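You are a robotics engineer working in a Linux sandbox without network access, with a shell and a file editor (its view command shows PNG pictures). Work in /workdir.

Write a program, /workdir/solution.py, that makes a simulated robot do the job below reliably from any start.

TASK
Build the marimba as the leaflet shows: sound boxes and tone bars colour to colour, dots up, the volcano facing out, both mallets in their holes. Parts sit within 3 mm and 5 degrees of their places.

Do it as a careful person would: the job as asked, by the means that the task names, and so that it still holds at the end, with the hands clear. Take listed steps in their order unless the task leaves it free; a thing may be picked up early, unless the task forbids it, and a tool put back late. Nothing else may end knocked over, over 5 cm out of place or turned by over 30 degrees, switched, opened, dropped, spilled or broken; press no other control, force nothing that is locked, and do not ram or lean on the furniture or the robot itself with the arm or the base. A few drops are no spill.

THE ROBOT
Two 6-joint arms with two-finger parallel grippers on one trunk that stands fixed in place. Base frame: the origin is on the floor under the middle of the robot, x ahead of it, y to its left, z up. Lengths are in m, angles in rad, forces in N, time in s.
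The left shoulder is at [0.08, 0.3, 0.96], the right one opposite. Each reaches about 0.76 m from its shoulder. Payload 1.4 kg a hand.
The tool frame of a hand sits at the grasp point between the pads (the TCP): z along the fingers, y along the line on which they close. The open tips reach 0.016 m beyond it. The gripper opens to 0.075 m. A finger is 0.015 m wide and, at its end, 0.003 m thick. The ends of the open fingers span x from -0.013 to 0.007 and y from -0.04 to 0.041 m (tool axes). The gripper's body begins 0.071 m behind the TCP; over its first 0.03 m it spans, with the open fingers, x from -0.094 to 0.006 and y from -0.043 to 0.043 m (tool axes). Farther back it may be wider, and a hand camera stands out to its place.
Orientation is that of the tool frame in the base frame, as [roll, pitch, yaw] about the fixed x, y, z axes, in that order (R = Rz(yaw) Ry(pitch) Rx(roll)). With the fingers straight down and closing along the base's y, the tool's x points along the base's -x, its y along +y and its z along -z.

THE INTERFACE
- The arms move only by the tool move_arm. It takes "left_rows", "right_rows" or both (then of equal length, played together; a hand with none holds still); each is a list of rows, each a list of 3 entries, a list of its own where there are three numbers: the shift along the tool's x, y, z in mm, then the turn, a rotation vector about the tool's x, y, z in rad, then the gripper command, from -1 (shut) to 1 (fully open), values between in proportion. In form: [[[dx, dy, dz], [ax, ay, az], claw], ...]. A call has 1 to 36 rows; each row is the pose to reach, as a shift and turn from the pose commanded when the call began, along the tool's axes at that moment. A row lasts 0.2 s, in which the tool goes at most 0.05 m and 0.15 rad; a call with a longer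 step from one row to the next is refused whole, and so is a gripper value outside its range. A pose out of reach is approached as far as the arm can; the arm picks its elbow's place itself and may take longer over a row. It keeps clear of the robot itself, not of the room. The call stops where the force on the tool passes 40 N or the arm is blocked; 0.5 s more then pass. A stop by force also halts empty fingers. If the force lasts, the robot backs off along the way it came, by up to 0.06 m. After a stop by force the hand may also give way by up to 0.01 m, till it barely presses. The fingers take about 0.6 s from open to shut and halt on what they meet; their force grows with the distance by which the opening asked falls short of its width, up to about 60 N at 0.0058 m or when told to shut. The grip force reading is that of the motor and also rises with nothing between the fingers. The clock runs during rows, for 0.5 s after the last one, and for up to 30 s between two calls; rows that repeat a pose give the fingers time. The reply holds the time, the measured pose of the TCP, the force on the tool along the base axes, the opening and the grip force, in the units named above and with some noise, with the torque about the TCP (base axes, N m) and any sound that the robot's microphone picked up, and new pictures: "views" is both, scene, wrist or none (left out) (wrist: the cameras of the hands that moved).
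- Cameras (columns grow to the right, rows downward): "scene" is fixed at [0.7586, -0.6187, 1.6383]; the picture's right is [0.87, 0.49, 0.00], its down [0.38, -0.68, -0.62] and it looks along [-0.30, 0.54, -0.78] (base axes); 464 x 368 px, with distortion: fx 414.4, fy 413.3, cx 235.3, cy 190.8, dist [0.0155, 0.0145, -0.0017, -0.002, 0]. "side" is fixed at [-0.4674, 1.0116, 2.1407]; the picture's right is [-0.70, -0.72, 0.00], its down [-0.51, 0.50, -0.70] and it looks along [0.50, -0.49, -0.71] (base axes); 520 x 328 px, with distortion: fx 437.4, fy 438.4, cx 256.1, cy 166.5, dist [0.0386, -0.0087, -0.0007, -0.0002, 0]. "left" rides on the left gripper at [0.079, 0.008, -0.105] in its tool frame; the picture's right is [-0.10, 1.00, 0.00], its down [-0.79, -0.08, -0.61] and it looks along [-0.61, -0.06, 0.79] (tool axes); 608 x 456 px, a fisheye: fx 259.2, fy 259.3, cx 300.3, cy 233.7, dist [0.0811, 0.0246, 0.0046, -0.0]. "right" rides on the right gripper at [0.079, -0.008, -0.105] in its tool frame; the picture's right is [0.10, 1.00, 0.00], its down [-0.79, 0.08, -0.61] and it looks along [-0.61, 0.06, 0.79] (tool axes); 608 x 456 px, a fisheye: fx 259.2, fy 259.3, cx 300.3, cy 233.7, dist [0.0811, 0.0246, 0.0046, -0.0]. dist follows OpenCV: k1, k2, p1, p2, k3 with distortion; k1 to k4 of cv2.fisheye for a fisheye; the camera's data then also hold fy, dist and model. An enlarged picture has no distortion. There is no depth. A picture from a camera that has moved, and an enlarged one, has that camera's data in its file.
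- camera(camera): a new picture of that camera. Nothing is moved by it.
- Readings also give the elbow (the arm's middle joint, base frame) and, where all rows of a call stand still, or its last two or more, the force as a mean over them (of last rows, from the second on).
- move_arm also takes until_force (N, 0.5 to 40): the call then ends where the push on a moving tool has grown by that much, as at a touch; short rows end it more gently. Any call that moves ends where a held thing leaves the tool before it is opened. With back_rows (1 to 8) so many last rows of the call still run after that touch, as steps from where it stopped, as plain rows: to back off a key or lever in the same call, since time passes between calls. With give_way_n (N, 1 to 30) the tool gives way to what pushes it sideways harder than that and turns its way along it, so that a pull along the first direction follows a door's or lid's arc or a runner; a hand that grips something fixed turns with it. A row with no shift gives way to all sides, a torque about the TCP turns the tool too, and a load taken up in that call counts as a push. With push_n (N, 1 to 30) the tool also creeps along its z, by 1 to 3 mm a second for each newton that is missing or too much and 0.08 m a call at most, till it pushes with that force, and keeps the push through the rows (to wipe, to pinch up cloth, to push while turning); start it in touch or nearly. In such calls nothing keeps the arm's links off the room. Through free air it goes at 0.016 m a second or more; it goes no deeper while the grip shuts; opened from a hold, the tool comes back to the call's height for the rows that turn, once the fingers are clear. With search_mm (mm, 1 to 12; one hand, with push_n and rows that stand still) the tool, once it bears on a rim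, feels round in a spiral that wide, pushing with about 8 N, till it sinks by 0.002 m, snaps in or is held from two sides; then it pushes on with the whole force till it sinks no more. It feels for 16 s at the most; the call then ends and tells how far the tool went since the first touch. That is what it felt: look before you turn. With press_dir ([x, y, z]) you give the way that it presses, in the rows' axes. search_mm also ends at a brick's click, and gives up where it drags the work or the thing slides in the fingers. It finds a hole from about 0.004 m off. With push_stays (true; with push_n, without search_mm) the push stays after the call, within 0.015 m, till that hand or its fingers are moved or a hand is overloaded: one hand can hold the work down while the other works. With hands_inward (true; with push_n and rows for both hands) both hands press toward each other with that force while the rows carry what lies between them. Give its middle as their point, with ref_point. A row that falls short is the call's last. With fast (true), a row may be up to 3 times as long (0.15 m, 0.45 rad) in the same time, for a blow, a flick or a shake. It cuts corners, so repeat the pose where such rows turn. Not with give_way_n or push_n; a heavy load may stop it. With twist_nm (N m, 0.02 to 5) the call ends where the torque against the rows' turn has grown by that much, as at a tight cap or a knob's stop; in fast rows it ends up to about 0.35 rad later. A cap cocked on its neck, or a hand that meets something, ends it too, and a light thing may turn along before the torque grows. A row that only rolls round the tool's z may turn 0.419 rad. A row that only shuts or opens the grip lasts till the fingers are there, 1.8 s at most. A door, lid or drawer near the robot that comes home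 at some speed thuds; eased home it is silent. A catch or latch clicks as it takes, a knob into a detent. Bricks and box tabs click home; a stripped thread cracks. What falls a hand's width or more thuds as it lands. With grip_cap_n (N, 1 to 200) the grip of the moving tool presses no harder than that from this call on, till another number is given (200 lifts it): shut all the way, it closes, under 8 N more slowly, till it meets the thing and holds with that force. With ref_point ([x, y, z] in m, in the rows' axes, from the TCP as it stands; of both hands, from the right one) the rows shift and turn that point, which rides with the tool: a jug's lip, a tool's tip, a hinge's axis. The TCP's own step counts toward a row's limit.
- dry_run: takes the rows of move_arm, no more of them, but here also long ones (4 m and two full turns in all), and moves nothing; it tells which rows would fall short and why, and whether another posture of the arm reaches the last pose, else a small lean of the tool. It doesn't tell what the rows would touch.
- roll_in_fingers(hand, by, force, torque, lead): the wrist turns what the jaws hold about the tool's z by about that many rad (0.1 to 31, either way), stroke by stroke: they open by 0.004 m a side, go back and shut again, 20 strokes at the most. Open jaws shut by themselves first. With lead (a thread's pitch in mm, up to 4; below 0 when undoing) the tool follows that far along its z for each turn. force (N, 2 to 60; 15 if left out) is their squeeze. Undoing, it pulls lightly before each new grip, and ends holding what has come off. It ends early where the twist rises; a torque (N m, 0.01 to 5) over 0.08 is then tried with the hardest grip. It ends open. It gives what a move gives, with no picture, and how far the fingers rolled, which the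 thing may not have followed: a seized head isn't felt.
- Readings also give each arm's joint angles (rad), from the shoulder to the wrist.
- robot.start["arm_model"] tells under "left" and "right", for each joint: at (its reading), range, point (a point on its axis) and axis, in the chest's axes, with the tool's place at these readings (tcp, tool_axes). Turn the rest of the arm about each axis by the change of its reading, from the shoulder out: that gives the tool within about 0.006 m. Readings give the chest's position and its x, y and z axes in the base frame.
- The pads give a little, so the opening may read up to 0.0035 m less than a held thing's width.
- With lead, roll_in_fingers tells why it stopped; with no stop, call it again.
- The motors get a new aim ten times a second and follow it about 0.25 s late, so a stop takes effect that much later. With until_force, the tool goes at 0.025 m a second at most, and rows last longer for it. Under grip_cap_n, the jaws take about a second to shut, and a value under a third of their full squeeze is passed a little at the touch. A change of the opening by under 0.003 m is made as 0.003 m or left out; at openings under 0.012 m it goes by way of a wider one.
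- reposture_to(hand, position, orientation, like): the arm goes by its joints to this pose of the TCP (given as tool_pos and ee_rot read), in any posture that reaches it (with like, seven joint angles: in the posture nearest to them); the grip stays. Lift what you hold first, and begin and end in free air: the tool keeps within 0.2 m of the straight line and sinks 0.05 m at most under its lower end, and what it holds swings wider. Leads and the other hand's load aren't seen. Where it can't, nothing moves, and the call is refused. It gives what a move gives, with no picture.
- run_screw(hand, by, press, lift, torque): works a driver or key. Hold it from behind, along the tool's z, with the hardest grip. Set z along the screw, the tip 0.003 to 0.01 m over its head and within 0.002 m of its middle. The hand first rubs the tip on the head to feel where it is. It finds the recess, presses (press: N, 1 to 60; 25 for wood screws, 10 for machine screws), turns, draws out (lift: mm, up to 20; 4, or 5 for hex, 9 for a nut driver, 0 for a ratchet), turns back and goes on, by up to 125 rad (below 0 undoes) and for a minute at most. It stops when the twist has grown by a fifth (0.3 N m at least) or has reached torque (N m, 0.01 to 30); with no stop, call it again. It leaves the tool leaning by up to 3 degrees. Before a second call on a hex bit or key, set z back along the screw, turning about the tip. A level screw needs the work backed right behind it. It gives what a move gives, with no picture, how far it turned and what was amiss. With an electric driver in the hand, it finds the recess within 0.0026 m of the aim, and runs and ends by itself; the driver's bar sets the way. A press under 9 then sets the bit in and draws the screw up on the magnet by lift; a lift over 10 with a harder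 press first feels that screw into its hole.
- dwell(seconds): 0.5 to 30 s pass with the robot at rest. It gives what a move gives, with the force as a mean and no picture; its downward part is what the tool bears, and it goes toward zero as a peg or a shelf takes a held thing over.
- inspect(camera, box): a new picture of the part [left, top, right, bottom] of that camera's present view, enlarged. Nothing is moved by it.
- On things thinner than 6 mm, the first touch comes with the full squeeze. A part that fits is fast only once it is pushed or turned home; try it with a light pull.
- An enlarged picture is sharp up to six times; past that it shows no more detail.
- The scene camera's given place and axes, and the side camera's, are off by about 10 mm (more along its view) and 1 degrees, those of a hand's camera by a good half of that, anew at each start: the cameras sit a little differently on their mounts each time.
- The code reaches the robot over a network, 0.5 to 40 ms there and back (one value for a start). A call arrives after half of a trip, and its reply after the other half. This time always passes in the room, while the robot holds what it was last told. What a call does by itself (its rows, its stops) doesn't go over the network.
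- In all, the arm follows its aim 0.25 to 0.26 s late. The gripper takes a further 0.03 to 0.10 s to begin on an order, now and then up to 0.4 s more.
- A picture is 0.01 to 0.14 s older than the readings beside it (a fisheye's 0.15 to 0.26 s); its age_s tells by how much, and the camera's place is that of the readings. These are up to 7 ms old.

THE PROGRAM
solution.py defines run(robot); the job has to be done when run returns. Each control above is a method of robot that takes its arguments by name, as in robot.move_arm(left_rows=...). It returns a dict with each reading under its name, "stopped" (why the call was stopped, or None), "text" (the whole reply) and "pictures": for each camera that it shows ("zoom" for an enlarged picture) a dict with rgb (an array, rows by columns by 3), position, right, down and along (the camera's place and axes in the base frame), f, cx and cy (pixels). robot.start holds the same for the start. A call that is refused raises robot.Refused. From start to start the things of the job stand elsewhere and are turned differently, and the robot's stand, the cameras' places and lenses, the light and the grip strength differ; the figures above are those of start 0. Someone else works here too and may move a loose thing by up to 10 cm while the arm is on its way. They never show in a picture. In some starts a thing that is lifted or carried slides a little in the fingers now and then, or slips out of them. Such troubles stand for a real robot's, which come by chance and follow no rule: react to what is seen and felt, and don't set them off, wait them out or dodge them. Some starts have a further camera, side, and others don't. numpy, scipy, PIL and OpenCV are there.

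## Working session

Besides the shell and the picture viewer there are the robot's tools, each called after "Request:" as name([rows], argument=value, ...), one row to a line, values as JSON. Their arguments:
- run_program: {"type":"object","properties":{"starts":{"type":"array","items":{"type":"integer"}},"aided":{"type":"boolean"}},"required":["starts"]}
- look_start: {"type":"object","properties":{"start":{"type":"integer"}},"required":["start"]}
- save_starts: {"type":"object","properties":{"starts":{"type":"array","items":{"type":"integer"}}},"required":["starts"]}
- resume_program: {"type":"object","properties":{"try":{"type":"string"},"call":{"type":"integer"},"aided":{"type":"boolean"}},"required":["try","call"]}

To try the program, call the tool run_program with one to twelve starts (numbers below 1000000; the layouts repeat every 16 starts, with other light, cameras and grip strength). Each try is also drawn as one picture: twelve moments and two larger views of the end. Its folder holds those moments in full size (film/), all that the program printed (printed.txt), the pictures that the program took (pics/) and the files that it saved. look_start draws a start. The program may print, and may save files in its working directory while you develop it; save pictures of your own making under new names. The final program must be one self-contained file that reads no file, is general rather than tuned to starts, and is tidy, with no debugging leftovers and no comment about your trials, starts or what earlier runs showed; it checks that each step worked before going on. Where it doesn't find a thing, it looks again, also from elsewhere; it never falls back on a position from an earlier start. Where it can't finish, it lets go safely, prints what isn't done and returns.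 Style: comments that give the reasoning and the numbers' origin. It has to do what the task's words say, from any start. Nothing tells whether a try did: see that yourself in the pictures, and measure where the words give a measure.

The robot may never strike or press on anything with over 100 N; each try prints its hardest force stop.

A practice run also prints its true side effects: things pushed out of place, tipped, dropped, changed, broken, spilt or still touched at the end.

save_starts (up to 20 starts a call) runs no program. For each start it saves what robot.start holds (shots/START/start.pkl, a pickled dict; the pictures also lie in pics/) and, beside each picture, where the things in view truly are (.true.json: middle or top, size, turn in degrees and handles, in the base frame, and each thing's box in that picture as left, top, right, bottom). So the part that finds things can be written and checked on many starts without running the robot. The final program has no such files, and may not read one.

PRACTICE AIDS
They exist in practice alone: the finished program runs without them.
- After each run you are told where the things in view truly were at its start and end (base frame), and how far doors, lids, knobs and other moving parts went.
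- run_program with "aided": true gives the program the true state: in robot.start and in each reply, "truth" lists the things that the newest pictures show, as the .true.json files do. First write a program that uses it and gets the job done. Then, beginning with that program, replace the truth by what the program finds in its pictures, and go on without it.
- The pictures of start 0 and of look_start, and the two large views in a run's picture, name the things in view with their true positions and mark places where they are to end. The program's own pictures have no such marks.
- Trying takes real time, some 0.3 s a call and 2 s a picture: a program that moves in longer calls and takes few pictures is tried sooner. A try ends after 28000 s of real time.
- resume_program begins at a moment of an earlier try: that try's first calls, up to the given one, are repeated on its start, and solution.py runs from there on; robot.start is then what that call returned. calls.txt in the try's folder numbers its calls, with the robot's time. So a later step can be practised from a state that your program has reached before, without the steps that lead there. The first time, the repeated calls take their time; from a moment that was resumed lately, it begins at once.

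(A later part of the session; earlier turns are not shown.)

View /workdir/v/p125.png

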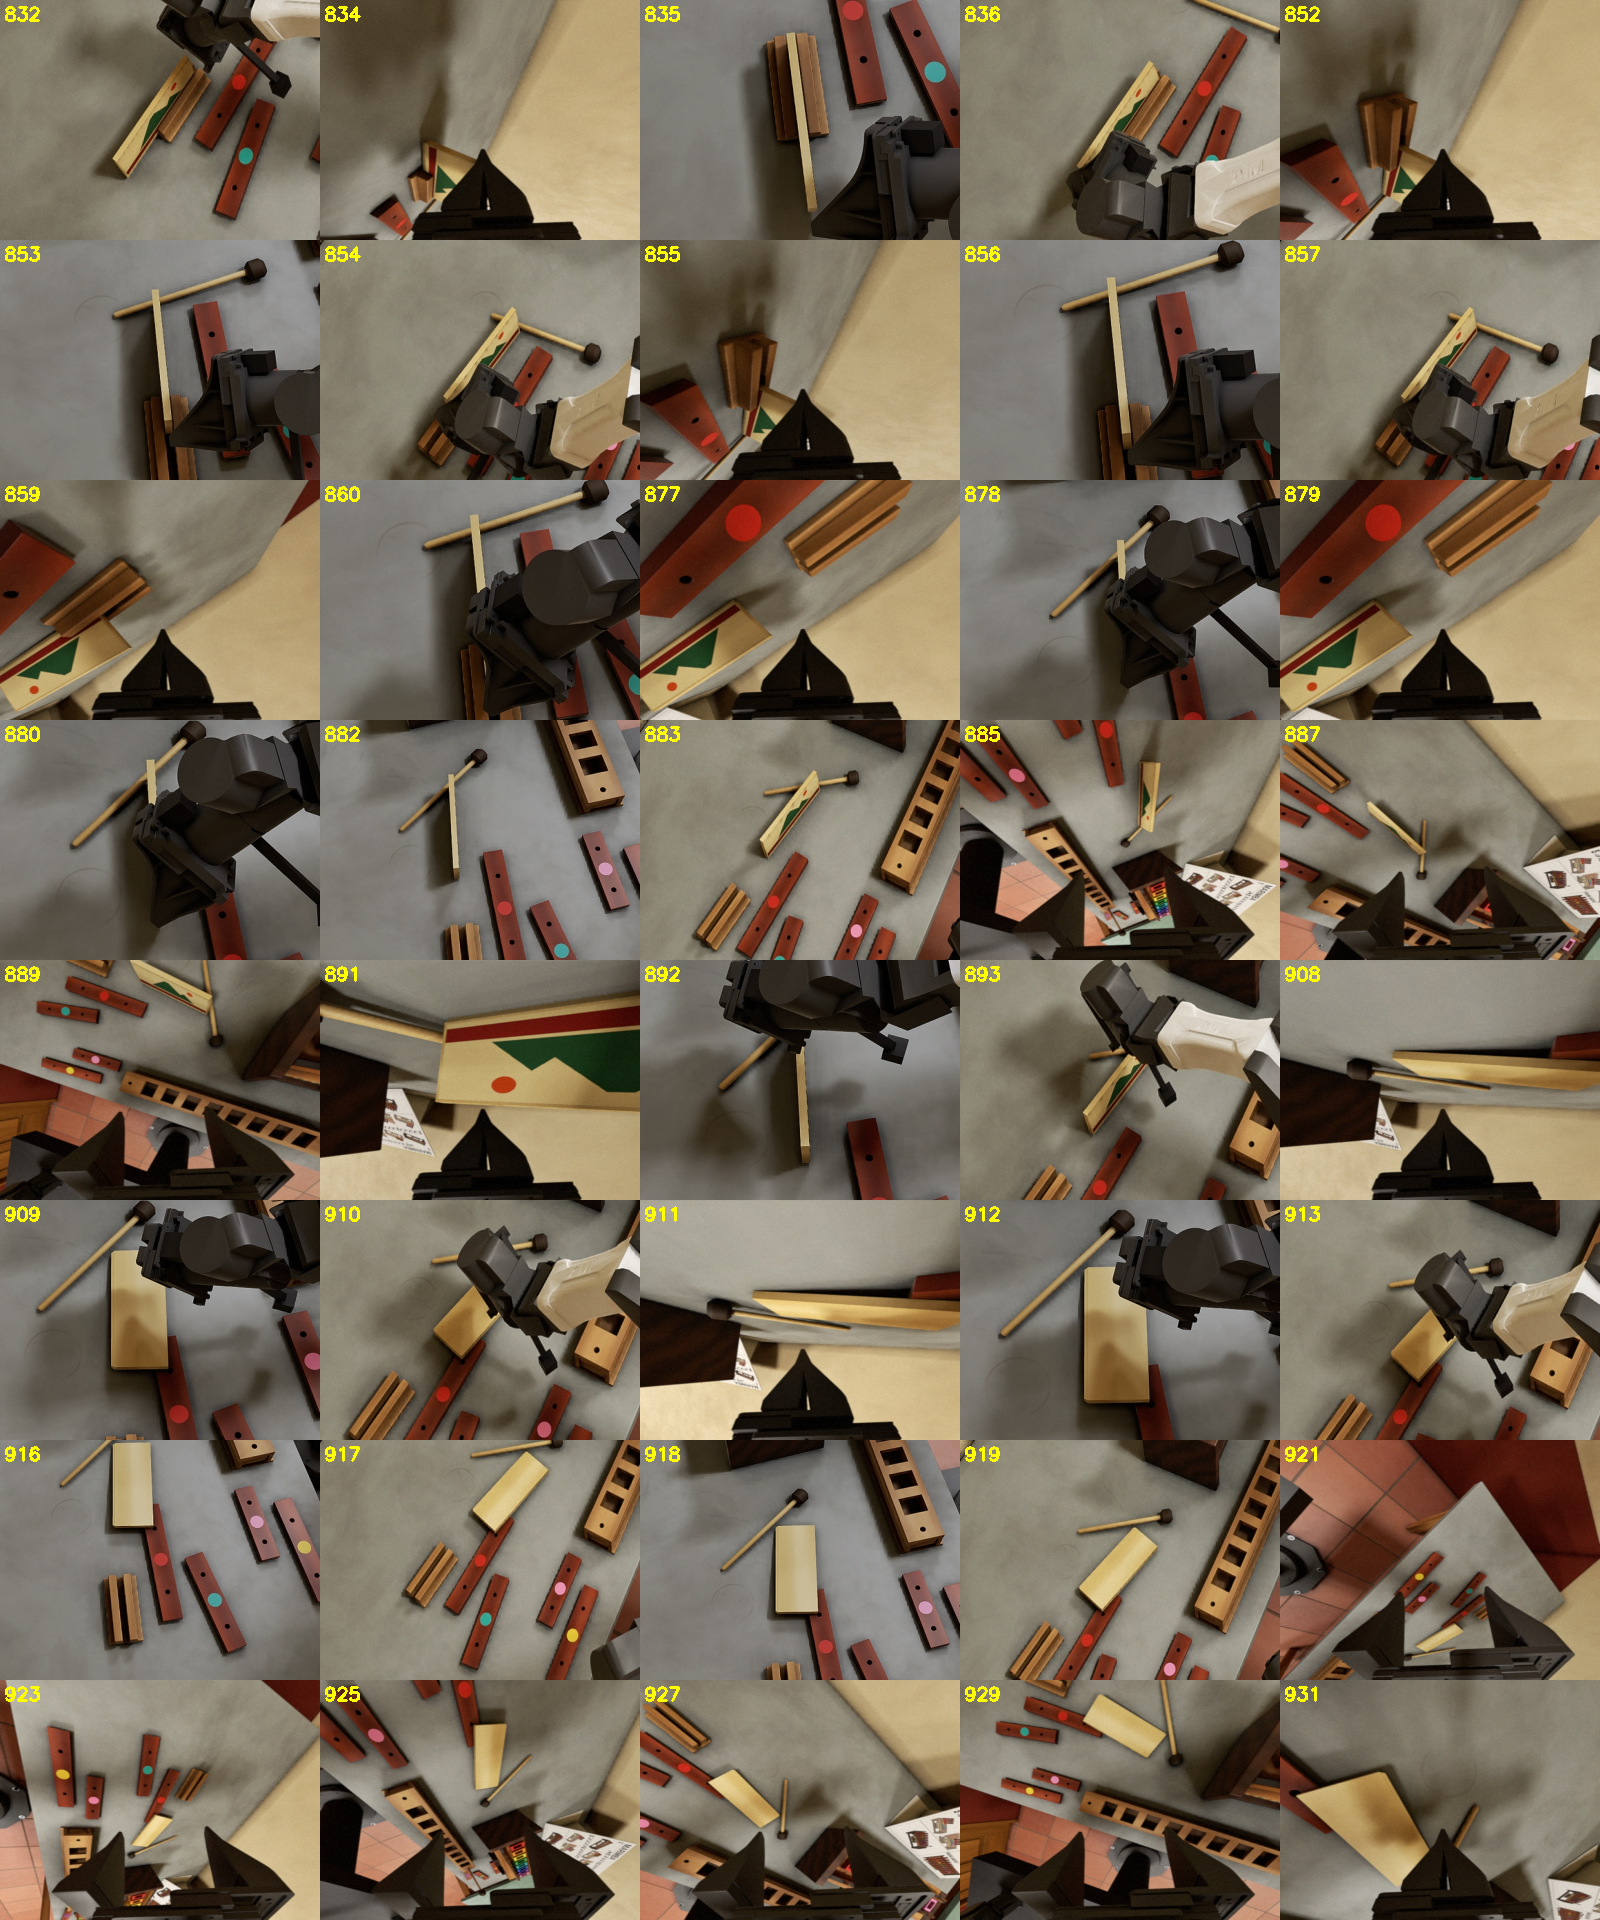

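```bash
cd /workdir && n=$(grep -n "^class Nudges" solution.py | cut -d: -f1); sed -n "$((n-45)),2975p" solution.py
```

```text
# A press (N) that stands out from the joints' friction, and the share of a drag that a bar and other parts follow.
PRESS, BAR_FOLLOWS, OTHER_FOLLOWS = 5, 0.5, 0.8
# A push starts this far off the side, and is made longer by that and by what the hand stays behind.
STAND_OFF, PUSH_SLACK = 5 * MM, 12 * MM

# The tool's pose at the start, the touched point in the thing's axes, its move, and the thing's pose after that.
Nudge = collections.namedtuple("Nudge", "arm tool point move press follows end")
# What nudging a thing is for. Of many poses of it, `rough` gives the prices (infinite where they are no good)
# and `lure` how far they are from good ones; `exact` gives the price of the pose that it is supposed to have.
Aim = collections.namedtuple("Aim", "rough exact lure")


def touches(group):
    """Free points along the side faces of the first of some things, in its own axes, with their normals.
    A part that lies on the table can also be dragged by its top."""
    found, thing, shape = [], group[0], group[0].shape
    draggable = thing.name in PARTS and thing.centre[2] < LYING
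    top, blocks = carry(thing.T, shape.hull)[:, 2].max(), shape.blocks[:2 if thing.name in PARTS else None]
    for block in blocks[np.ptp(blocks, axis=1).max(1) > 0.025].reshape(-1, 2, 2, 2, 3):
        for face in (block[0], block[1], block[:, 0], block[:, 1], block[:, :, 0], block[:, :, 1]):
            middle, spans = face.mean((0, 1)), [(face[1] - face[0]).mean(0) / 2, (face[:, 1] - face[:, 0]).mean(0) / 2]
            normal = unit(np.cross(*spans))
            normal *= np.sign(normal @ (middle - block.mean((0, 1, 2))))
            long = max(spans, key=lambda span: norm(thing.T[:2, :3] @ span))
            count = np.searchsorted([0.024, 0.12, 0.22], norm(thing.T[:2, :3] @ long))
            for share in np.arange(-count, count + 1) / max(count, 1):
                point, rise = middle + share * (long - 0.009 * unit(long)), thing.T[2, :3] @ normal
                height = spot(thing.T, point)[2]
                if abs(rise) < 0.3 and height > TABLE_TOP + 5 * MM or draggable and rise > 0.8 and height > top - 0.025:
                    found.append((point, normal))
    return [(point, normal) for point, normal in found
            if trace(spot(thing.T, point + 0.04 * normal), -(thing.T[:3, :3] @ normal)[None], group)[0][0] > 0.038]


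def towed(thing, T, point, ways, lengths):
    """The poses (ways, lengths) of a thing whose point is moved in straight lines. It swings in behind
    that point like a trailer: at the rate at which the rubbing of all its underside is least."""
    hitch, outline = spot(T, point), carry(T, thing.shape.hull)[:, :2]
    lever = (spot(T, thing.shape.middle) - hitch) * [1, 1, 0]
    rate = norm(lever) / (lever @ lever + norm(outline - (hitch + lever)[:2]).max() ** 2)
    before = np.arctan2(np.cross(-ways, lever)[:, 2], -ways @ lever)[:, None]
    turn = 2 * np.arctan(np.tan(before / 2) * np.exp(-rate * lengths)) - before
    return pose(rz(turn), hitch + ways[:, None] * lengths[:, None]) @ shift(-hitch) @ T


class Nudges:
    """A best-first search for strokes that bring a thing, and the things that ride on it, to a good pose.
    `loads` names the arms that may be used, each with the mallet that it rakes with or None for its shut fingers."""

    def __init__(self, world, thing, loads):
        self.world, self.thing, self.loads, group = world, thing, loads, world.group(thing)
        self.blocks = blocks_at(solid(group), inv(self.thing.T))
        self.spaces = [world.space(arm, group, HOME) for arm in loads]
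        self.touches = touches(group)
        # Loose parts on the table may be shoved along, at a price, unless they lie near its edge.
        self.edge = world["table"].T[0, 3]
        others = [thing for thing in world.scene if thing not in group and not world.holder(thing)]
        loose = [thing for thing in others if thing.name in PARTS and thing.centre[2] < TABLE_TOP + 0.03
                 and thing.centre[0] > self.edge + 0.07]
        self.firm, self.loose = solid([thing for thing in others if thing not in loose]), solid(loose + [world["trunk"]])

    def stances(self, space, T, point, normal):
        """The best few poses of the tool for touching a point, with their prices."""
        arm, load, place, side = space.arm, self.loads[space.arm], spot(T, point), T[:3, :3] @ normal * [1, 1, 0]
        R = rz(np.arctan2(place[1] + 0.3 * arm.side, place[0] - 0.06)) @ STANCES
        tips = (carry(load[1], load[0].hull) if load else SHUT_TIPS) @ np.swapaxes(R, 1, 2)
        lowest = tips[..., 2].min(1, keepdims=True)
        weights = np.exp((lowest - tips[..., 2]) / (2 * MM))
        tools = pose(R, place - np.c_[np.einsum("nk,nkc->nc", weights, tips[..., :2]) / weights.sum(1)[:, None], lowest])
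        if load:
            # A smooth stick that leans over the thing would only ride up on its edge.
            sticks = R @ load[1][:3, 2]
            tools = shift(-2 * MM * UP) @ tools[sticks @ side > -0.35 * sticks[:, 2]]
        own, tools = blocks_at(self.blocks, T), tools[arm.solve(tools)[1] > -0.2]
        if norm(side) > 0.8:
            # The tip starts so far off the side that what is above it clears the thing's top edge.
            gaps = np.arange(STAND_OFF, 0.05, 0.003)
            trials = (shift(np.outer(gaps, side))[:, None] @ tools).reshape(-1, 4, 4)
            front = blocks_at(load[0].blocks, trials @ load[1]) if load else hand_blocks(trials, 0.0)[:, :8]
            clear = (clearance(front, own, STAND_OFF) > 0.7 * STAND_OFF).reshape(len(gaps), -1)
            tools = trials.reshape(len(gaps), -1, 4, 4)[clear.argmax(0), np.arange(len(tools))][clear.any(0)]
        elif load:
            tools = tools[:0]
        q, margin = arm.solve(shift(np.outer([3 * MM, 30 * MM], UP))[:, None] @ tools)
        good = margin.min(0) > 0.02
        tools, q, margin = tools[good], q[:, good], margin[0, good]
        room = np.minimum(self.room(space, q[0], own), self.room(space, q[1]))
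        # A leaning hand drags poorly: its soft wrist gives, and the tip skates.
        lean = (0.7 if norm(side) > 0.8 else 10) * (1 + tools[:, 2, 2])
        prices = np.where((room > 0) & (lean < 3.5), tightness(room / 2) + strain(q[0], margin) + lean, np.inf)
        if self.thing.shape is FRAME:
            # Against that much weight a finger whose flank leads its tip rides up, too.
            ahead = -side @ tools[:, :3, :3]
            prices[(ahead @ SHUT_SHANKS.T).max(1) > (ahead @ SHUT_TIPS.T).max(1) + 7 * MM] = np.inf
        chosen = assorted(tools, prices, 3)
        return tools[chosen], prices[chosen]

    def room(self, space, q, also=None, force=(0, 0, 0)):
        load = self.loads[space.arm]
        room = space.room(q, np.ptp(load[0].hull[:, 0]) if load else 0.0, 2 * ROOMY, also, force)
        return np.minimum(room, space.load_room(q, load)) if load and len(q) else room

    def strokes(self, T):
        """Every stroke that can be made with the thing at this pose, and its price."""
        at_first = [clearance(blocks_at(self.blocks, T[None]), blocks, MM)[0] for blocks in (self.firm, self.loose)]
        centre = spot(T, self.thing.shape.middle)
        nearest = min(centre[0], self.edge + 0.02)
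        farthest = max(shoulder_distance(centre), 0.6 if self.thing.name in PARTS else 1)
        for point, normal in self.touches:
            stances = [(space, *self.stances(space, T, point, normal)) for space in self.spaces]
            if not any(len(tools) for _, tools, _ in stances):
                continue
            inward = -T[:3, :3] @ normal
            pushes = abs(inward[2]) < 0.6
            if pushes:
                angles = np.arctan2(inward[1], inward[0]) + np.array([0, -1, 1]) * (10 if any(self.loads.values()) else 20) * DEG
            else:
                angles = heading(self.world["rack" if "rack" in self.world.things else "frame"].T) + np.arange(16) * np.pi / 8
            ways, follows = rz(angles)[..., 0], 1 if pushes else BAR_FOLLOWS if self.thing.shape in BARS else OTHER_FOLLOWS
            ends = towed(self.thing, T, point, ways, follows * STROKES)
            firm, loose = (np.maximum(min(first, 0) - clearance(blocks_at(self.blocks, ends.reshape(-1, 4, 4)), blocks, MM), 0)
                           .reshape(ends.shape[:2]) for first, blocks in zip(at_first, (self.firm, self.loose)))
            # A pushed thing may stray by 15 degrees, a dragged one by 5, and even so it has to stay on the table.
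            middles = spot(ends, self.thing.shape.middle)
            fine = (firm < 2.5 * MM) & (middles[..., 0] - (0.27 if pushes else 0.09) * STROKES > nearest)
            if pushes:
                fine &= (ends[..., :3, :3] @ -normal * ways[:, None]).sum(-1) > np.cos(35 * DEG)
            else:
                below = spot(T, point) + ways[:, None] * (STROKES[:, None] + 4 * MM) - 4 * MM * UP
                below = np.einsum("wkij,wkj->wki", inv(ends)[..., :3, :3], below - ends[..., :3, 3])
                fine &= self.thing.shape.depth_inside(below.reshape(-1, 3)).reshape(fine.shape) > 0
            fine = np.logical_and.accumulate(fine, 1)
            # Moving a thing outward is dear where it could end beyond all reach; the frame would hide what is behind it, too.
            outward = (carry(ends - self.thing.T, FRAME.hull)[..., 0].max(-1) - 0.055 if self.thing.shape is FRAME
                       else shoulder_distance(middles) - farthest)
            price = (1 + 0.3 * pushes + STROKES / 0.15 + np.cumsum(np.minimum(loose / 0.01, 1), 1) * 0.6
                     + np.maximum(outward, 0) / 0.005)
            for space, tools, prices in stances:
                for tool, own_price in zip(tools, prices):
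                    moves = ways[:, None] * (STROKES[:, None] + pushes * PUSH_SLACK)
                    q, margin = space.arm.solve(shift(moves + 3 * MM * UP) @ tool)
                    good, room = np.logical_and.accumulate(fine & (margin > 0.01), 1), np.zeros(fine.shape)
                    room[good] = self.room(space, q[good], force=-PRESS * UP * (not pushes))
                    room = np.minimum.accumulate(room, 1)
                    for way, k in zip(*np.nonzero(room > 0)):
                        yield (price[way, k] + own_price + tightness(room[way, k]) / 2,
                               Nudge(space.arm, tool, point, ways[way] * STROKES[k], 0 if pushes else PRESS,
                                     follows, ends[way, k]))

    def marks(self, poses):
        """Coordinates in which poses lie about as far apart as their points do."""
        turn = (poses @ inv(self.thing.T))[..., :2, 0]
        return np.concatenate([spot(poses, self.thing.shape.middle)[..., :2], 0.8 * self.thing.shape.radius * turn], -1)

    def first(self, aim, rounds):
        """The price of the cheapest series of strokes, and the first of them. If no good pose is found at a fair
        price, a series that gets well toward one will do, at a guessed price; failing that there is no stroke."""
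        poses, spent, firsts, opened, checked = self.thing.T[None], np.zeros(1), [None], [], set()
        prices, lures, marks = np.full(1, np.inf), aim.lure(poses), self.marks(poses)
        cells, best = {tuple(np.round(marks[0] / 0.009))}, (np.inf, None)
        for _ in range(rounds):
            tried = (norm(marks[:, None] - marks[opened]) < 0.022).any(1)
            promise = np.where(tried | (spent + 2 > best[0]), np.inf, spent + lures / 0.04)
            if np.isinf(promise.min()):
                break
            k, fresh = promise.argmin(), []
            opened.append(k)
            strokes = list(self.strokes(poses[k]))
            tools = inv(poses[k]) @ np.reshape([nudge.tool for _, nudge in strokes], (-1, 4, 4))
            costs = spent[k] + np.array([price for price, _ in strokes]) + (k == 0) * self.world.shunning(self.thing, tools)
            for j in np.argsort(costs):
                cell = tuple(np.round(self.marks(strokes[j][1].end) / 0.009))
                fresh += [] if cell in cells else [j]
                cells.add(cell)
            if not fresh:
                continue
            ends = np.array([strokes[j][1].end for j in fresh])
            firsts += [firsts[k] or strokes[j][1] for j in fresh]
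            poses, spent = np.concatenate([poses, ends]), np.append(spent, costs[fresh])
            marks = np.vstack([marks, self.marks(ends)])
            prices, lures = np.append(prices, aim.rough(ends)), np.append(lures, aim.lure(ends))
            for _ in range(5):
                # A stroke never ends quite as planned, so a pose is worth less if those round it are no good.
                good = np.nonzero(np.isfinite(prices))[0]
                apart = norm(marks[good, None] - marks)
                weights = np.exp(-0.5 * (apart / (0.006 + 0.15 * apart[:, :1])) ** 2)
                totals = (spent[good] + 1.5 * prices[good]
                          + 6 * (weights * (prices > prices[good, None] + 2)).sum(1) / weights.sum(1))
                if not len(good) or good[totals.argmin()] in checked:
                    best = (totals.min(), firsts[good[totals.argmin()]]) if len(good) else best
                    break
                j = good[totals.argmin()]
                with self.world.supposing(self.thing, poses[j]):
                    exact = aim.exact()
                alike = (apart[totals.argmin()] < 0.012) & ~np.isin(np.arange(len(prices)), list(checked))
                prices[alike] += max(exact - prices[j], 0)
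                checked.add(j)
                best = min(best, (totals.min() + 1.5 * exact, firsts[j]), key=lambda entry: entry[0])
        guesses = np.where(lures < lures[0] - 0.025, 20 + spent / 3 + 14 * lures / (lures[0] + 1e-9), np.inf)
        return min(best, (guesses.min(), firsts[guesses.argmin()]), key=lambda entry: entry[0])


def nudge(world, thing, plan):
    """Come down on the thing or beside it, make the stroke, and find it again."""
    arm, planned = plan.arm, thing.T
    world.attempt = thing, inv(planned) @ plan.tool

    def tip():
        return arm.hold[:3, 3] if arm.held else SHUT_TIPS.mean(0)

    touch = spot(plan.tool, tip()) - spot(planned, plan.point)
    world.park(world.other(arm))
    world.travel(arm, arm.solve(shift(0.03 * UP) @ plan.tool)[0], None if arm.held else 0.0)
    world.look(arm, [thing] + [arm.held] * bool(arm.held), thing.centre)
    tool = shift(spot(thing.T, plan.point) + touch - spot(plan.tool, tip())) @ plan.tool
    if max(thing.away_from(planned), gap(tool, plan.tool)[0]) > 10 * MM:
        raise Setback(f"the {thing.name} isn't quite where it was")
    arm.glide(shift(HOVER * UP) @ tool)
    arm.settle(tool, tip()[None], 2 * MM, UP)
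    arm.glide(tool)
    slack, before = 0 if plan.press else PUSH_SLACK, thing.T
    world.suspects.add(thing.name)
    went = arm.haul(plan.move + slack * unit(plan.move), plan.press)
    world.slide(thing, towed(thing, before, plan.point, unit(went[None]),
                             plan.follows * np.array([max(norm(went) - slack, 0)]))[0, 0])
    arm.glide(shift(0.03 * UP - slack * unit(went)) @ arm.tool)
    arm.start_afresh()
    world.track(thing, [world.picture(arm.name, PAST_FINGERS)] + world.close_ups(thing.centre, thing.shape.radius + 0.06),
                norm(went) / 3 + 0.01)
    swept = blocks_at(thing.shape.blocks, blend(before, thing.T, np.linspace(0.2, 1, 5))).reshape(-1, 8, 3)
    world.suspects |= {other.name for other in world.scene if other.name in PARTS and other not in [*world.group(thing), arm.held]
                       and other.name not in world.seated and clearance(solid([other])[None], swept, MM)[0] < -2 * MM}
    world.look(arm, [thing], thing.centre)
    if thing.shape is RACK:         # from close by one of its slots passes for the next
        world.suspects.add(thing.name)
    if thing.away_from(before) < 0.3 * norm(carry(plan.end, thing.shape.hull) - carry(planned, thing.shape.hull)).max():
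        raise Setback(f"the {thing.name} hardly moved")


def grasp_prices(world, lead, shape, poses, slacks, without=()):
    """A function that tells, for poses of `lead`, the price of the best grasp on a part that goes along
    with it from one of `poses`. Only some of the grasps are tried that the things in between leave free."""
    grasps, group = grasps_of(shape).leaning(leans_at(shape, poses[0])[:3]), world.group(lead)
    tools = (poses[:, None] @ (grasps.T @ grasps.lean)).reshape(-1, 4, 4)
    steep = np.nonzero(tools[:, 2, 2] < (0.1 if lead.shape is FRAME else -0.4))[0]
    tools, grasps = tools[steep], grasps[steep % len(grasps)]
    blocks = hand_blocks(tools, grasps.width + slacks[0])
    room = (blocks[..., 2].min(-1) - TABLE_TOP - PADS[:HAND_BLOCKS]).min(-1)
    around = [thing for thing in group if thing.shape is not shape]
    if around:
        room[room > 0] = clearance(blocks[room > 0], solid(around), ROOMY, PADS[:HAND_BLOCKS])
    chosen = assorted(tools, np.where(room > 0, grasps.cost + tightness(room), np.inf), 110)
    grasps = Grasps(inv(lead.T) @ tools[chosen], grasps.width[chosen], (grasps.cost + bool(around) * tightness(room))[chosen])
    spaces = [world.space(arm, group + list(without), HOME) for arm in world.arms.values()]

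    def prices(leads):
        least = np.full(len(leads), np.inf)
        for stops in (Stops(space, shape, leads, grasps, slacks[[0, 2]]) for space in spaces):
            np.minimum.at(least, stops.place, stops.cost)
        return least

    return prices


def hindrance_prices(world, lead, thing):
    """A function that tells, for poses of `lead`, the price of the best grasp on another thing that stays put."""
    group, blocks, costs = world.group(lead), [], []
    for arm in world.arms.values():
        stops = Stops(world.space(arm, group + [thing], HOME), thing.shape, thing.T[None],
                      grasps_of(thing.shape).leaning(leans_at(thing.shape, thing.T)), TAKING_SLACKS[:2])
        tools = stops.poses @ stops.grasps.T @ stops.grasps.lean
        hands = hand_blocks(tools, stops.opening)
        chosen = assorted(tools, stops.cost - clearance(hands, solid(group), ROOMY, PADS[:HAND_BLOCKS]) / 0.02, 20)
        blocks, costs = blocks + list(hands[chosen]), costs + list(stops.cost[chosen])

    def prices(leads):
        rooms = [clearance(blocks_at(hand, lead.T @ inv(leads)), solid(group), 2 * ROOMY, PADS[:HAND_BLOCKS]) for hand in blocks]
        return np.min([np.where(room > 0, cost + tightness(room / 2), np.inf) for room, cost in zip(rooms, costs)]
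                      + [np.full(len(leads), np.inf)], 0)

    return prices


def shoulder_distance(points):
    return np.hypot(points[..., 0] - 0.06, np.abs(points[..., 1]) - 0.3)


def no_lure(poses):
    return np.zeros(len(poses))


def out_of_line(lead, thing):
    """A function that tells, for poses of `lead`, how far it is in the way of a thing. To one before it, it only has to
    keep a hand's room. For one behind it, it has to leave the lane from the nearer shoulder: to one side, or toward the robot."""
    way = thing.centre - (0.06, np.copysign(0.3, thing.centre[1]), 0)
    lane = inv(pose(rz(np.arctan2(way[1], way[0])), thing.centre))

    def nearness(poses):
        place = spot(inv(poses), thing.centre)
        return np.maximum(0.08 - norm(place - np.clip(place, lead.shape.low, lead.shape.high)), 0)

    def overlap(poses):
        x, y, _ = np.moveaxis(carry(lane @ poses, lead.shape.hull), -1, 0)
        aside, ahead = np.maximum(0.1 + np.minimum(y.max(1), -y.min(1)), MM), np.maximum(0.25 + x.max(1), MM)
        return 2 * aside * ahead / (aside + ahead)

    return nearness if spot(inv(lead.T), thing.centre)[1] * inv(lead.T)[1, 3] > 0 else overlap
```

```bash
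cd /workdir && grep -n -A14 "def panel_pieces\|def stand_pieces" solution.py | head -60; grep -n -A16 "def group" solution.py; sed -n 2060,2150p solution.py; grep -n -A10 "def leans_at" solution.py; grep -n "TAKING_SLACKS *[,=]" solution.py | head -3
```

```text
421:def panel_pieces(middle=0):
422-    """The picture is on the -y side; middle is the height of the panel's middle."""
423-    def painted(outline, paint, style=""):
424-        return [(x, y, z + middle) for x, z in outline for y in (-4.1, -4)], paint, style
425-
426-    return [(cuboid((-80, 80), (-4, 4), (middle - 31, middle + 31)), "cream"),
427-            painted(grid((-78, 78), (-24, -14.5)), "maroon"),
428-            painted([(-46.5, -11.5), (-12, 20.5), (-2.5, 20.5), (31.5, -11.5)], "pine"),
429-            painted([(7.5, -11.5), (28.5, 8), (49.5, -11.5)], "pine"),
430-            painted(lathe(41, 17.5, [(6, 0)])[:, :2], "red", "round")]
431-
432-
433:def stand_pieces():
434-    return [(cuboid((-49.5, 49.5), ys, zs), "wood")
435-            for ys, zs in (((-25, 25), (0, 6)), ((-17.3, -4.8), (6, 24.6)), ((4.8, 17.3), (6, 24.6)))]
436-
437-
438-def mallet_shape():
439-    """The origin is at the foot of the stick."""
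440-    head = lathe(0, 0, [(8.5, 172), (12.8, 177), (12.8, 191), (7.5, 196)], 16)
441-    return Shape([(lathe(0, 0, [(3.9, 0), (3.9, 172)]), "stick", "round"), (head, "head", "round")],
442-                 [cuboid((-4, 4), (-4, 4), (0, 172)), cuboid((-12.5, 12.5), (-12.5, 12.5), (172, 196))])
443-
444-
445-def finger_shape(side):
446-    """Cross-sections (xs, ys, z) in the tool's frame with the jaws shut. What the hand's camera
447-    can't see of a finger, its broad root, is only in the blocks, and so is some reserve."""
1455:    def group(self, thing):
1456-        """A thing, and those that go along when it slides: what is fitted to it or stands in it."""
1457-        if thing.name == "frame":
1458-            return [thing] + [self[name] for name in self.seated]
1459-        riders = [other for other in self.scene
1460-                  if other.name in PARTS and not self.holder(other) and thing.name in ("rack", "stand")]
1461-        return [thing] + [other for other in riders if other.centre[2] > LYING
1462-                          and (np.abs(spot(inv(thing.T), other.centre)) < thing.shape.high - 0.012)[:2].all()]
1463-
1464-    def slide(self, thing, T):
1465-        change = T @ inv(thing.T)
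1466-        change = pose(rz(heading(change)), change[:3, 3])       # made exact, or rounding errors would feed on themselves
1467-        for member in self.group(thing):
1468-            member.T = change @ member.T
1469-
1470-    @contextlib.contextmanager
1471-    def supposing(self, thing, T):
class Grasps:
    """Ways to pinch a part: the tool's pose T in the part's axes, the width and a cost. Of each, `lean`
    is how the tool stands off that pose while the jaws close; the part then turns into line."""

    def __init__(self, T, width, cost, number=None, lean=None):
        self.T, self.width, self.cost = np.asarray(T), np.asarray(width), np.asarray(cost)
        self.number = np.arange(len(T)) if number is None else number
        self.lean = np.broadcast_to(np.eye(4), self.T.shape) if lean is None else lean

    def __len__(self):
        return len(self.T)

    def __getitem__(self, chosen):
        return Grasps(*(column[chosen] for column in (self.T, self.width, self.cost, self.number, self.lean)))

    def leaning(self, angles):
        """The same grasps, each also rolled about one fingertip, so that the other finger goes deeper."""
        more, angles = self[np.tile(np.arange(len(self)), len(angles))], np.repeat(angles, len(self))
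        tip = np.c_[np.zeros(len(more)), -np.sign(angles) * more.width / 2, np.full(len(more), FINGER_TIP * MM)]
        more.lean, more.cost = shift(tip) @ pose(rx(angles)) @ shift(-tip), more.cost + 0.4 * (angles != 0) + 4 * np.abs(angles)
        return more


def pinches_across(block, axis):
    """Tool poses that close along an axis of a block, and the share of the pads that bears in each."""
    low, high, others = block.min(0), block.max(0), [(axis + 1) % 3, (axis + 2) % 3]
    spans = [np.linspace(low[k] + 2 * MM, high[k] - 2 * MM, int(np.clip((high[k] - low[k]) / 0.008, 3, 9)) | 1)
             if k != axis and high[k] - low[k] > 0.009 else [(low[k] + high[k]) / 2] for k in range(3)]
    closing = np.eye(3)[:, [others[1], axis, others[0]]] @ rz(np.array([0, np.pi]))
    R = (closing[:, None] @ ry(np.arange(0, 360, 10) * DEG)).reshape(-1, 3, 3)
    T = (pose(R, grid(*spans)[:, None]) @ shift(-PINCH)).reshape(-1, 4, 4)
    pad = carry(T, np.insert(PAD_POINTS, 1, 0, 1))[..., others]
    bearing = ((pad > low[others] - 0.01 * MM) & (pad < high[others] + 0.01 * MM)).all(-1).mean(-1)
    return T[bearing > 0.35], np.full((bearing > 0.35).sum(), high[axis] - low[axis]), bearing[bearing > 0.35]


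@functools.cache
def grasps_of(shape):
    """The cost grows as less of the pads bears and as the lever to the part's middle grows.
    Pads touch a mallet only along its axis. It is best held from above: a level hand sags, which jams the stick in its hole."""
    found = ([pinches_across(MM * cuboid((-radius, radius), (-4, 4), zs), 0)
              for radius, zs in ((4, (0, 172)), (12.5, (177, 191)))]
             if shape is MALLET else [pinches_across(block, axis) for block in shape.blocks[:2] for axis in range(3)
                                      if np.ptp(block[:, axis]) < 0.065 and (axis < 2 or len(shape.blocks) == 1)])
    T, width, bearing = (np.concatenate(column) for column in zip(*found))
    fits = clearance(hand_blocks(T, width + MM), shape.blocks, MM, np.where(PADS > 2 * MM, PADS, 0)[:HAND_BLOCKS]) > 0
    T, width, bearing = T[fits], width[fits], bearing[fits]
    if shape is MALLET:
        T = (pose(rz(np.arange(0, 180, 30) * DEG))[:, None] @ T).reshape(-1, 4, 4)
        width, bearing = np.tile(width, 6), np.tile(bearing, 6)
    return Grasps(T, width, 2 * (1 - bearing) ** 2 + (norm(spot(T, PINCH) - shape.middle) / 0.1) ** 2
                  + (shape is MALLET) * 1.5 * np.minimum(1 + T[:, 2, 2], 1))


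class Space:
    """What an arm has to keep clear of. A load is a shape and its pose in the tool's frame."""

    def __init__(self, arm, things, edge):
        self.arm, self.fixed, self.edge = arm, solid(things), edge

    def room(self, q, opening, enough=TRANSIT_ROOM, also=None, force=(0, 0, 0)):
        """The room beyond its pads that the arm has in some postures. Fingertips may go right down to the table."""
        blocks = arm_blocks(self.arm, q, opening)
        heights = blocks[..., 2].min(-1) - TABLE_TOP
        room = np.where(PADS < 2 * MM, np.minimum(4 * heights, heights + 4 * MM), heights - PADS).min(-1)
        fixed = self.fixed if also is None else np.concatenate([self.fixed, also])
        room[room > 0] = np.minimum(room[room > 0], clearance(blocks[room > 0], fixed, enough, PADS))
        near = (room > 0) & (blocks[:, :HAND_BLOCKS, :, 0].min((1, 2)) < TRUNK.high[0] + 0.05)
        if near.any():
            # The robot shuns its own trunk by the motors' aims, so those must be clear too.
            aims = q[near] - self.arm.errors[ZERO] + self.arm.bracing(q[near], force)
            hand = hand_blocks(chain(self.arm.side, aims)[2], np.broadcast_to(opening, len(q))[near])
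            room[near] = np.minimum(room[near], clearance(hand, TRUNK.blocks, enough, SELF_PAD))
        return np.minimum(room, enough)

    def brink(self, centres):
        """For parts with these middles, from 0 to 1, how easily a clumsy finger would push them off the table."""
        return np.clip((self.edge + 0.05 - centres[..., 0]) / 0.03, 0, 1) * (centres[..., 2] < LYING)

    def peril(self, centres):
        """A price for holding parts with these middles so near the edge that they would bounce off the table if they slipped."""
        height = centres[..., 2] - LYING
        return (1.5 * np.clip((self.edge + 0.02 + 0.5 * np.minimum(height, 0.12) - centres[..., 0]) / 0.05, 0, 1)
                * np.clip(height / 0.05, 0, 1))

    def load_room(self, q, load, chosen=slice(None)):
        blocks = blocks_at(load[0].blocks, self.arm.tool_at(q) @ load[1])
        return np.minimum(clearance(blocks, self.fixed[chosen], TRANSIT_ROOM), blocks[..., 2].min((1, 2)) - TABLE_TOP)

    def way_out(self, tool, opening, load=None, also=None):
        """The best straight way from a tight place into the open, if there is one.
2358:def leans_at(shape, T):
2359-    """Only what lies loose can turn into line with leaning jaws; in a slot it would wedge."""
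2360-    return LEANS if spot(T, shape.middle)[2] < LYING else LEANS[:1]
2361-
2362-
2363-def stops_to_take(world, arm, thing, grasps, other=None):
2364-    space = world.space(arm, [thing], other)
2365-    return Stops(space, thing.shape, thing.T[None], grasps, TAKING_SLACKS, lifts=not world.holder(thing))
2366-
2367-
2368-def take(world, thing, stop):
2344:TAKING_SLACKS, LEAVING_SLACKS = MM * np.array([5, 8, 12, 18]), MM * np.array([4, 6, 9, 12])
2365:    return Stops(space, thing.shape, thing.T[None], grasps, TAKING_SLACKS, lifts=not world.holder(thing))
2584:        stop = Stops(space, shape, shift(drop * UP) @ poses[room > 0.01], grasp, TAKING_SLACKS, prices[room > 0.01]).best()
```

```bash
cd /workdir && sed -n 1,40p dev/kinsim.py | cut -c1-200; grep -n "^PINCH\|^PAD_POINTS\|^FINGER_TIP\|^LEANS\|^LYING\|^TABLE_TOP\|PAD_POINTS *=" solution.py; sed -n 1408,1454p solution.py; n=$(grep -n "^class Stops" solution.py | cut -d: -f1); sed -n "$n,$((n+62))p" solution.py; sed -n 2368,2440p solution.py
```

```text
"offline run of the job's logic with a perfect robot and no pictures"
from d2 import *
import traceback,re
V=os.environ.get('V');L=lib.__dict__;OUT=[];T0=time.time();ROWS=[0]
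def tr(kind,*A):
    if kind=='do':
        what,t,p=A;n=t.name.replace(' box','B').replace(' bar','b').replace(' mallet','M')
        if what=='take': OUT.append(f'| {n} {p.start.arm.name[0].upper()}{p.cost:.1f}')
        elif what=='held': OUT.append('lay' if not p else 'H' if p.meetings else f'p{p.cost:.1f}')
        elif what=='rake':
            if not OUT[-1].startswith(('| '+n,'| ASIDE')): OUT.append(f'| RAKE {n} {p.arm.name[0].upper()}{p.cost:.1f}')
        elif what=='back': OUT.append('| BACK')
        elif what=='aside': OUT.append(f'| ASIDE {n}')
        else: OUT.append(f'| {"drag" if p.press else "push"}{"*" if p.arm.held else ""} {n} {p.arm.name[0].upper()}({p.move[0]*1000:.0f},{p.move[1]*1000:.0f})')
    elif kind=='options': OUT.append(str(A[0]).replace('np.float64','').replace('(','').replace(')','').replace(' ',''))
    elif kind=='search' and V=='2' and (A[1]>4 or not np.isfinite(A[3])): OUT.append(f'<{A[0]} {A[1]} {A[3]} {A[4]}>{A[5]}>')
L['TRACE']=tr
def follow(s,path,opening=None,rest=1,force=0):
    s.__dict__.setdefault('trail',[]).extend(path);ROWS[0]+=len(path)+3.5;s.lash=np.zeros(6);m=path[-1]
    for _ in range(3): m=path[-1]-s.give(m,s.lash,s.errors)
    s.motors=m
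    if opening is not None and not s.held: s.width=s.opening=float(opening)
    s.carry_along()
def grip(s,o): s.opening=s.width=o if o else s.want-1.5*MM
def haul(s,move,press): s.follow([s.solve(shift(move)@s.tool)[0]]);return move
Arm.start_afresh=lambda s:0;Arm.send=lambda s,aims,o:grip(s,o);Arm.follow=follow;Arm.grip=grip;Arm.haul=haul;Arm.settle=lambda s,goal,*a,**k:(s.follow([s.solve(goal)[0]]) if len(a)<3 else 0,0)[1]
_close=close_on
def close(w,arm,t,stop): arm.want=stop.grasp.width[0];_close(w,arm,t,stop)
L['close_on']=close
RNG=[None];NOISE=float(os.environ.get('NOISE',0))
_nudge=nudge
def noisy(w,t,plan):
    T0=t.T;_nudge(w,t,plan);g=w.group(t);rng=RNG[0];others=[o for o in w.scene if o not in g and not w.holder(o) and o.shape is not TABLE]
    loose=[o for o in others if o.name in PARTS and o.centre[2]<.77];firm=solid([o for o in others if o not in loose]);went=(t.centre-spot(T0,t.shape.middle))
    if NOISE:
        T1=t.T;own=blocks_at(solid(g),inv(T1));c1=clearance(blocks_at(own,T1[None]),firm,MM)[0];L_=norm(plan.move)*plan.follows
        for k in range(30):
            T=blend(T0,T1,rng.uniform(.35,1.2) if plan.press else rng.uniform(.75,1.05));c=spot(T,t.shape.middle)
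            T=pose(rz(rng.normal()*.2*L_/t.shape.radius),c+np.append(rng.normal(0,(.05 if plan.press else .12)*L_,2),0))@shift(-c)@T
            if clearance(blocks_at(own,T[None]),firm,MM)[0]>min(c1,0)-MM: w.slide(t,T);break
340:TABLE_TOP = 0.74
342:FINGER_TIP, MALLET_FOOT, RACK_FLOOR, RACK_TOP = 12.0, 29.0, 8.0, 49.0
1404:LYING = TABLE_TOP + 0.033               # the middle of a part on the table is lower, in the rack or the stand higher
2007:PAD_POINTS, PINCH = MM * grid((-4, 0, 4), (-5, -1, 3, 7, 10.5)), np.array([0, 0, 6 * MM])

def table_gains(views):
    """Gains for a camera's red, green and blue that make the bare table mid grey."""
    colours = []
    for view in views:
        pixels = grid(*(np.arange(4, side - 4, 8) for side in view.size))
        rays = view.rays(pixels)
        x, y, _ = (view.eye + rays * ((TABLE_TOP - view.eye[2]) / np.minimum(rays[:, 2:], -1e-3))).T
        bare = (x > 0.3) & (x < 0.85) & (np.abs(y) < 0.6) & (trace(view.eye, rays, view.riders + view.others)[1] < 0)
        colours.append(view.raw[tuple(pixels[bare].astype(int).T[::-1])])
    colours = np.vstack(colours).astype(float)
    colours = colours[(colours.min(1) > 0.62 * colours.max(1)) & (colours[:, 1] > 60)]
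    shadow, paper = np.percentile(colours[:, 1], (30, 75))
    return PAINTS["table"] / np.median(colours[(colours[:, 1] >= shadow) & (colours[:, 1] <= paper)], 0)


def places_within(low, high):
    """Points at which a coloured patch of a part may be: on the table, in the rack or on the frame."""
    low, high = np.maximum(low, WORK_AREA[0]), np.minimum(high, WORK_AREA[1])
    heights = TABLE_TOP + MM * np.array([12, 27, 45, 65, 85, 105, 125, 145, 165, 185])
    return grid(np.arange(low[0], high[0], 0.009), np.arange(low[1], high[1], 0.009), heights)


class World:
    """The frame's first found pose defines the base frame; the arms' error models take up the rest."""

    def __init__(self, robot):
        self.robot = robot
        self.arms = {name: Arm(robot, name) for name in ("left", "right")}
        self.things = {"trunk": Thing("trunk", TRUNK, np.eye(4)), "table": Thing("table", TABLE, shift((0.14, 0, TABLE_TOP)))}
        self.gains, self.mounts = {}, {}        # each camera's white balance, and the fixed ones' true poses
        self.seated, self.suspects, self.missed = set(), set(), set()
        self.attempt, self.failures = None, []  # a thing, and the tool's pose in its axes: now, and where that went wrong

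    def __getitem__(self, name):
        return self.things[name]

    @property
    def scene(self):
        return list(self.things.values())

    def other(self, arm):
        return self.arms["left" if arm.name == "right" else "right"]

    def holder(self, thing):
        return next((arm for arm in self.arms.values() if arm.held is thing), None)

class Stops:
    """The ways in which an arm can have its fingers round a part that stands at one of some poses,
    cheapest first: the grasps, the part's poses, the openings to come and go with, and the costs."""

    def __init__(self, space, shape, poses, grasps, slacks, prices=0.0, lifts=True):
        self.space, self.shape, self.lifts, self.checked, arm = space, shape, lifts, {}, space.arm
        place, number = (index.ravel() for index in np.meshgrid(np.arange(len(poses)), np.arange(len(grasps))))
        tools = poses[place] @ (grasps.T @ grasps.lean)[number]
        down = np.nonzero(tools[:, 2, 2] < 0.1)[0]
        (q, q_up), margins = arm.solve(np.array([tools[down], shift(0.02 * UP) @ tools[down]]))
        good = margins.min(0) > 0.01
        place, grasps, q = place[down[good]], grasps[number[down[good]]], q[good]
        cost = (grasps.cost + np.broadcast_to(prices, len(poses))[place]
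                + strain(q, margins[0, good]) + 0.3 * strain(q_up[good], margins[1, good]))
        room, opening, widening = np.zeros(len(q)), np.zeros(len(q)), np.arange(len(q))
        for slack in slacks:
            wide = np.minimum(grasps.width[widening] + slack, FULL_OPENING)
            found = np.minimum(space.room(q[widening], wide, ROOMY), (wide - grasps.width[widening]) / 2 - MM)
            better = found > room[widening]
            widening = widening[better]
            room[widening], opening[widening] = found[better], wide[better]
        cost = (cost + tightness(room)
                + 2.5 * space.brink(spot(poses, shape.middle))[place] * (1 - (opening - grasps.width) / 0.018))
        order = np.argsort(np.where(room > 0, cost, np.inf))[:(room > 0).sum()]
        self.grasps, self.place, self.opening = grasps[order], place[order], opening[order]
        self.poses, self.cost, self.room = poses[self.place], cost[order], room[order]

    def __len__(self):
        return len(self.cost)

    def __getitem__(self, k):
        """One of them with its ways, or None if the hand can't get in, or not out with the part."""
        if k not in self.checked:
            grasp, opening = self.grasps.T[k] @ self.grasps.lean[k], self.opening[k]
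            tool = self.poses[k] @ grasp
            loaded = self.space.way_out(tool, self.grasps.width[k], (self.shape, inv(grasp))) if self.lifts else Way(UP, 0, 0, 0)
            empty = loaded and self.space.way_out(tool, opening, also=blocks_at(self.shape.blocks, self.poses[k]))
            self.checked[k] = empty and Stop(self.space.arm, self.poses[k], self.grasps[[k]], opening, self.room[k],
                                             empty, loaded, self.cost[k] + empty.cost + loaded.cost)
        return self.checked[k]

    def some(self, count):
        """A few unlike each other, with their ways: neighbours tend to fail alike."""
        return [self[k] for k in assorted(self.poses @ self.grasps.T, self.cost, count) if self[k]]

    def best(self, count=25):
        return min(self.some(count), key=lambda stop: stop.cost, default=None)


# ======================================================================================
# What the hands do: take a part, and put it somewhere
# ======================================================================================

# How much wider than a part the jaws may be to take it, and to let it go.
TAKING_SLACKS, LEAVING_SLACKS = MM * np.array([5, 8, 12, 18]), MM * np.array([4, 6, 9, 12])
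FINGERTIPS = MM * np.array([[0, -15, 9], [0, 15, 9]])
EMPTY_JAWS = 3 * MM        # the thinnest parts are 8 mm, and the pads give by up to 3.5 mm
HOVER, LEANS = 6 * MM, np.array([0, -0.15, 0.15, -0.3, 0.3])


def tool_of(stop):
    return stop.pose @ stop.grasp.T[0] @ stop.grasp.lean[0]

def take(world, thing, stop):
    world.park(world.other(stop.arm))
    stop = reach_round(world, thing, stop)
    arm, way = stop.arm, stop.loaded_way
    try:
        # With a part's own weight the hand stays behind by 10 mm at most.
        if not arm.creep(tool_of(stop), along(way, way.length) @ tool_of(stop), 55 * MM, 20 * MM, 0.012):
            raise Setback(f"the {thing.name} is stuck")
    except Setback:
        arm.grip(0)
        if arm.width > EMPTY_JAWS:
            arm.glide(tool_of(stop))
            let_go(arm, stop, stop.pose, 4 * MM)
            world.suspects.add(thing.name)
        raise
    check_hold(world, arm)


def let_go(arm, stop, T, doubt):
    """Open the jaws and leave by the stop's way; the part should come to rest at T."""
    arm.grip(stop.opening)
    arm.held.T, arm.held.doubt, arm.held = T, doubt, None
    arm.glide(along(stop.empty_way, stop.empty_way.length) @ arm.tool, 0.01)


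def reach_round(world, thing, stop):
    """Come in by the stop's way, looking afresh at each halt, and close the jaws."""
    arm, way, world.attempt = stop.arm, stop.empty_way, (thing, stop.grasp.T[0])
    world.travel(arm, arm.solve(along(way, way.length) @ tool_of(stop))[0], stop.opening)
    world.look(arm, [thing])
    planned, stop = stop, stops_to_take(world, arm, thing, stop.grasp).best()
    if thing.away_from(planned.pose) > 15 * MM:
        world.attempt = None
        raise Setback(f"from close by the {thing.name} lies otherwise")
    if not stop:
        raise Setback(f"from close by there is no room for that grasp on the {thing.name}")
    if stop.empty_way.direction @ way.direction < 0.99:
        world.travel(arm, arm.solve(along(stop.empty_way, stop.empty_way.length) @ tool_of(stop))[0], stop.opening)
    way = stop.empty_way
    top, hover = along(way, way.length) @ tool_of(stop), along(way, min(way.narrow + HOVER, way.length))
    try:
        if gap(arm.tool, hover @ tool_of(stop))[0] > 15 * MM:
            arm.glide(hover @ tool_of(stop), opening=stop.opening)
            world.look(arm, [thing])
            stop = stop._replace(pose=thing.T)
        tool = tool_of(stop)
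        if stop.room < 0.7 * ROOMY or world.space(arm).brink(thing.centre) > 0.5:
            feel_in(world, thing, stop)
        else:
            arm.settle(along(way, (arm.tool - tool)[:3, 3] @ way.direction) @ tool, FINGERTIPS, 2 * MM, way.direction)
            arm.glide(tool, opening=stop.opening)
        miss = arm.settle(tool, FINGERTIPS, 1.5 * MM, tries=2)
        if miss > 5 * MM:
            raise Setback(f"the fingers don't get round the {thing.name}")
        close_on(world, arm, thing, stop)
    except Setback:
        thing.doubt = 4 * MM
        world.suspects.add(thing.name)
        arm.grip(stop.opening)
        arm.glide(top)
        raise
    return stop


def feel_in(world, thing, stop):
    """Enter a tight or risky place: the jaws as wide as there is room for at the part's top, by a finely steered dip
    and then by short steps. A finger that lands on something holds the hand back; pressed on, it would sweep aside."""
    arm, way, tool, width = stop.arm, stop.empty_way, tool_of(stop), stop.grasp.width[0]
    backs = np.arange(0, way.length, MM)
    narrow_hands = hand_blocks(shift(np.outer(backs, way.direction)) @ tool, width - 4 * MM)
    left = max(backs[(clearance(narrow_hands, solid([thing]), MM) > 0).argmax()] - HOVER, 0)
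    entry, openings = along(way, left) @ tool, np.minimum(stop.opening + MM * np.arange(0, 17, 4), FULL_OPENING)
    rooms = world.space(arm, [thing]).room(np.tile(arm.solve(entry)[0], (len(openings), 1)), openings)
```

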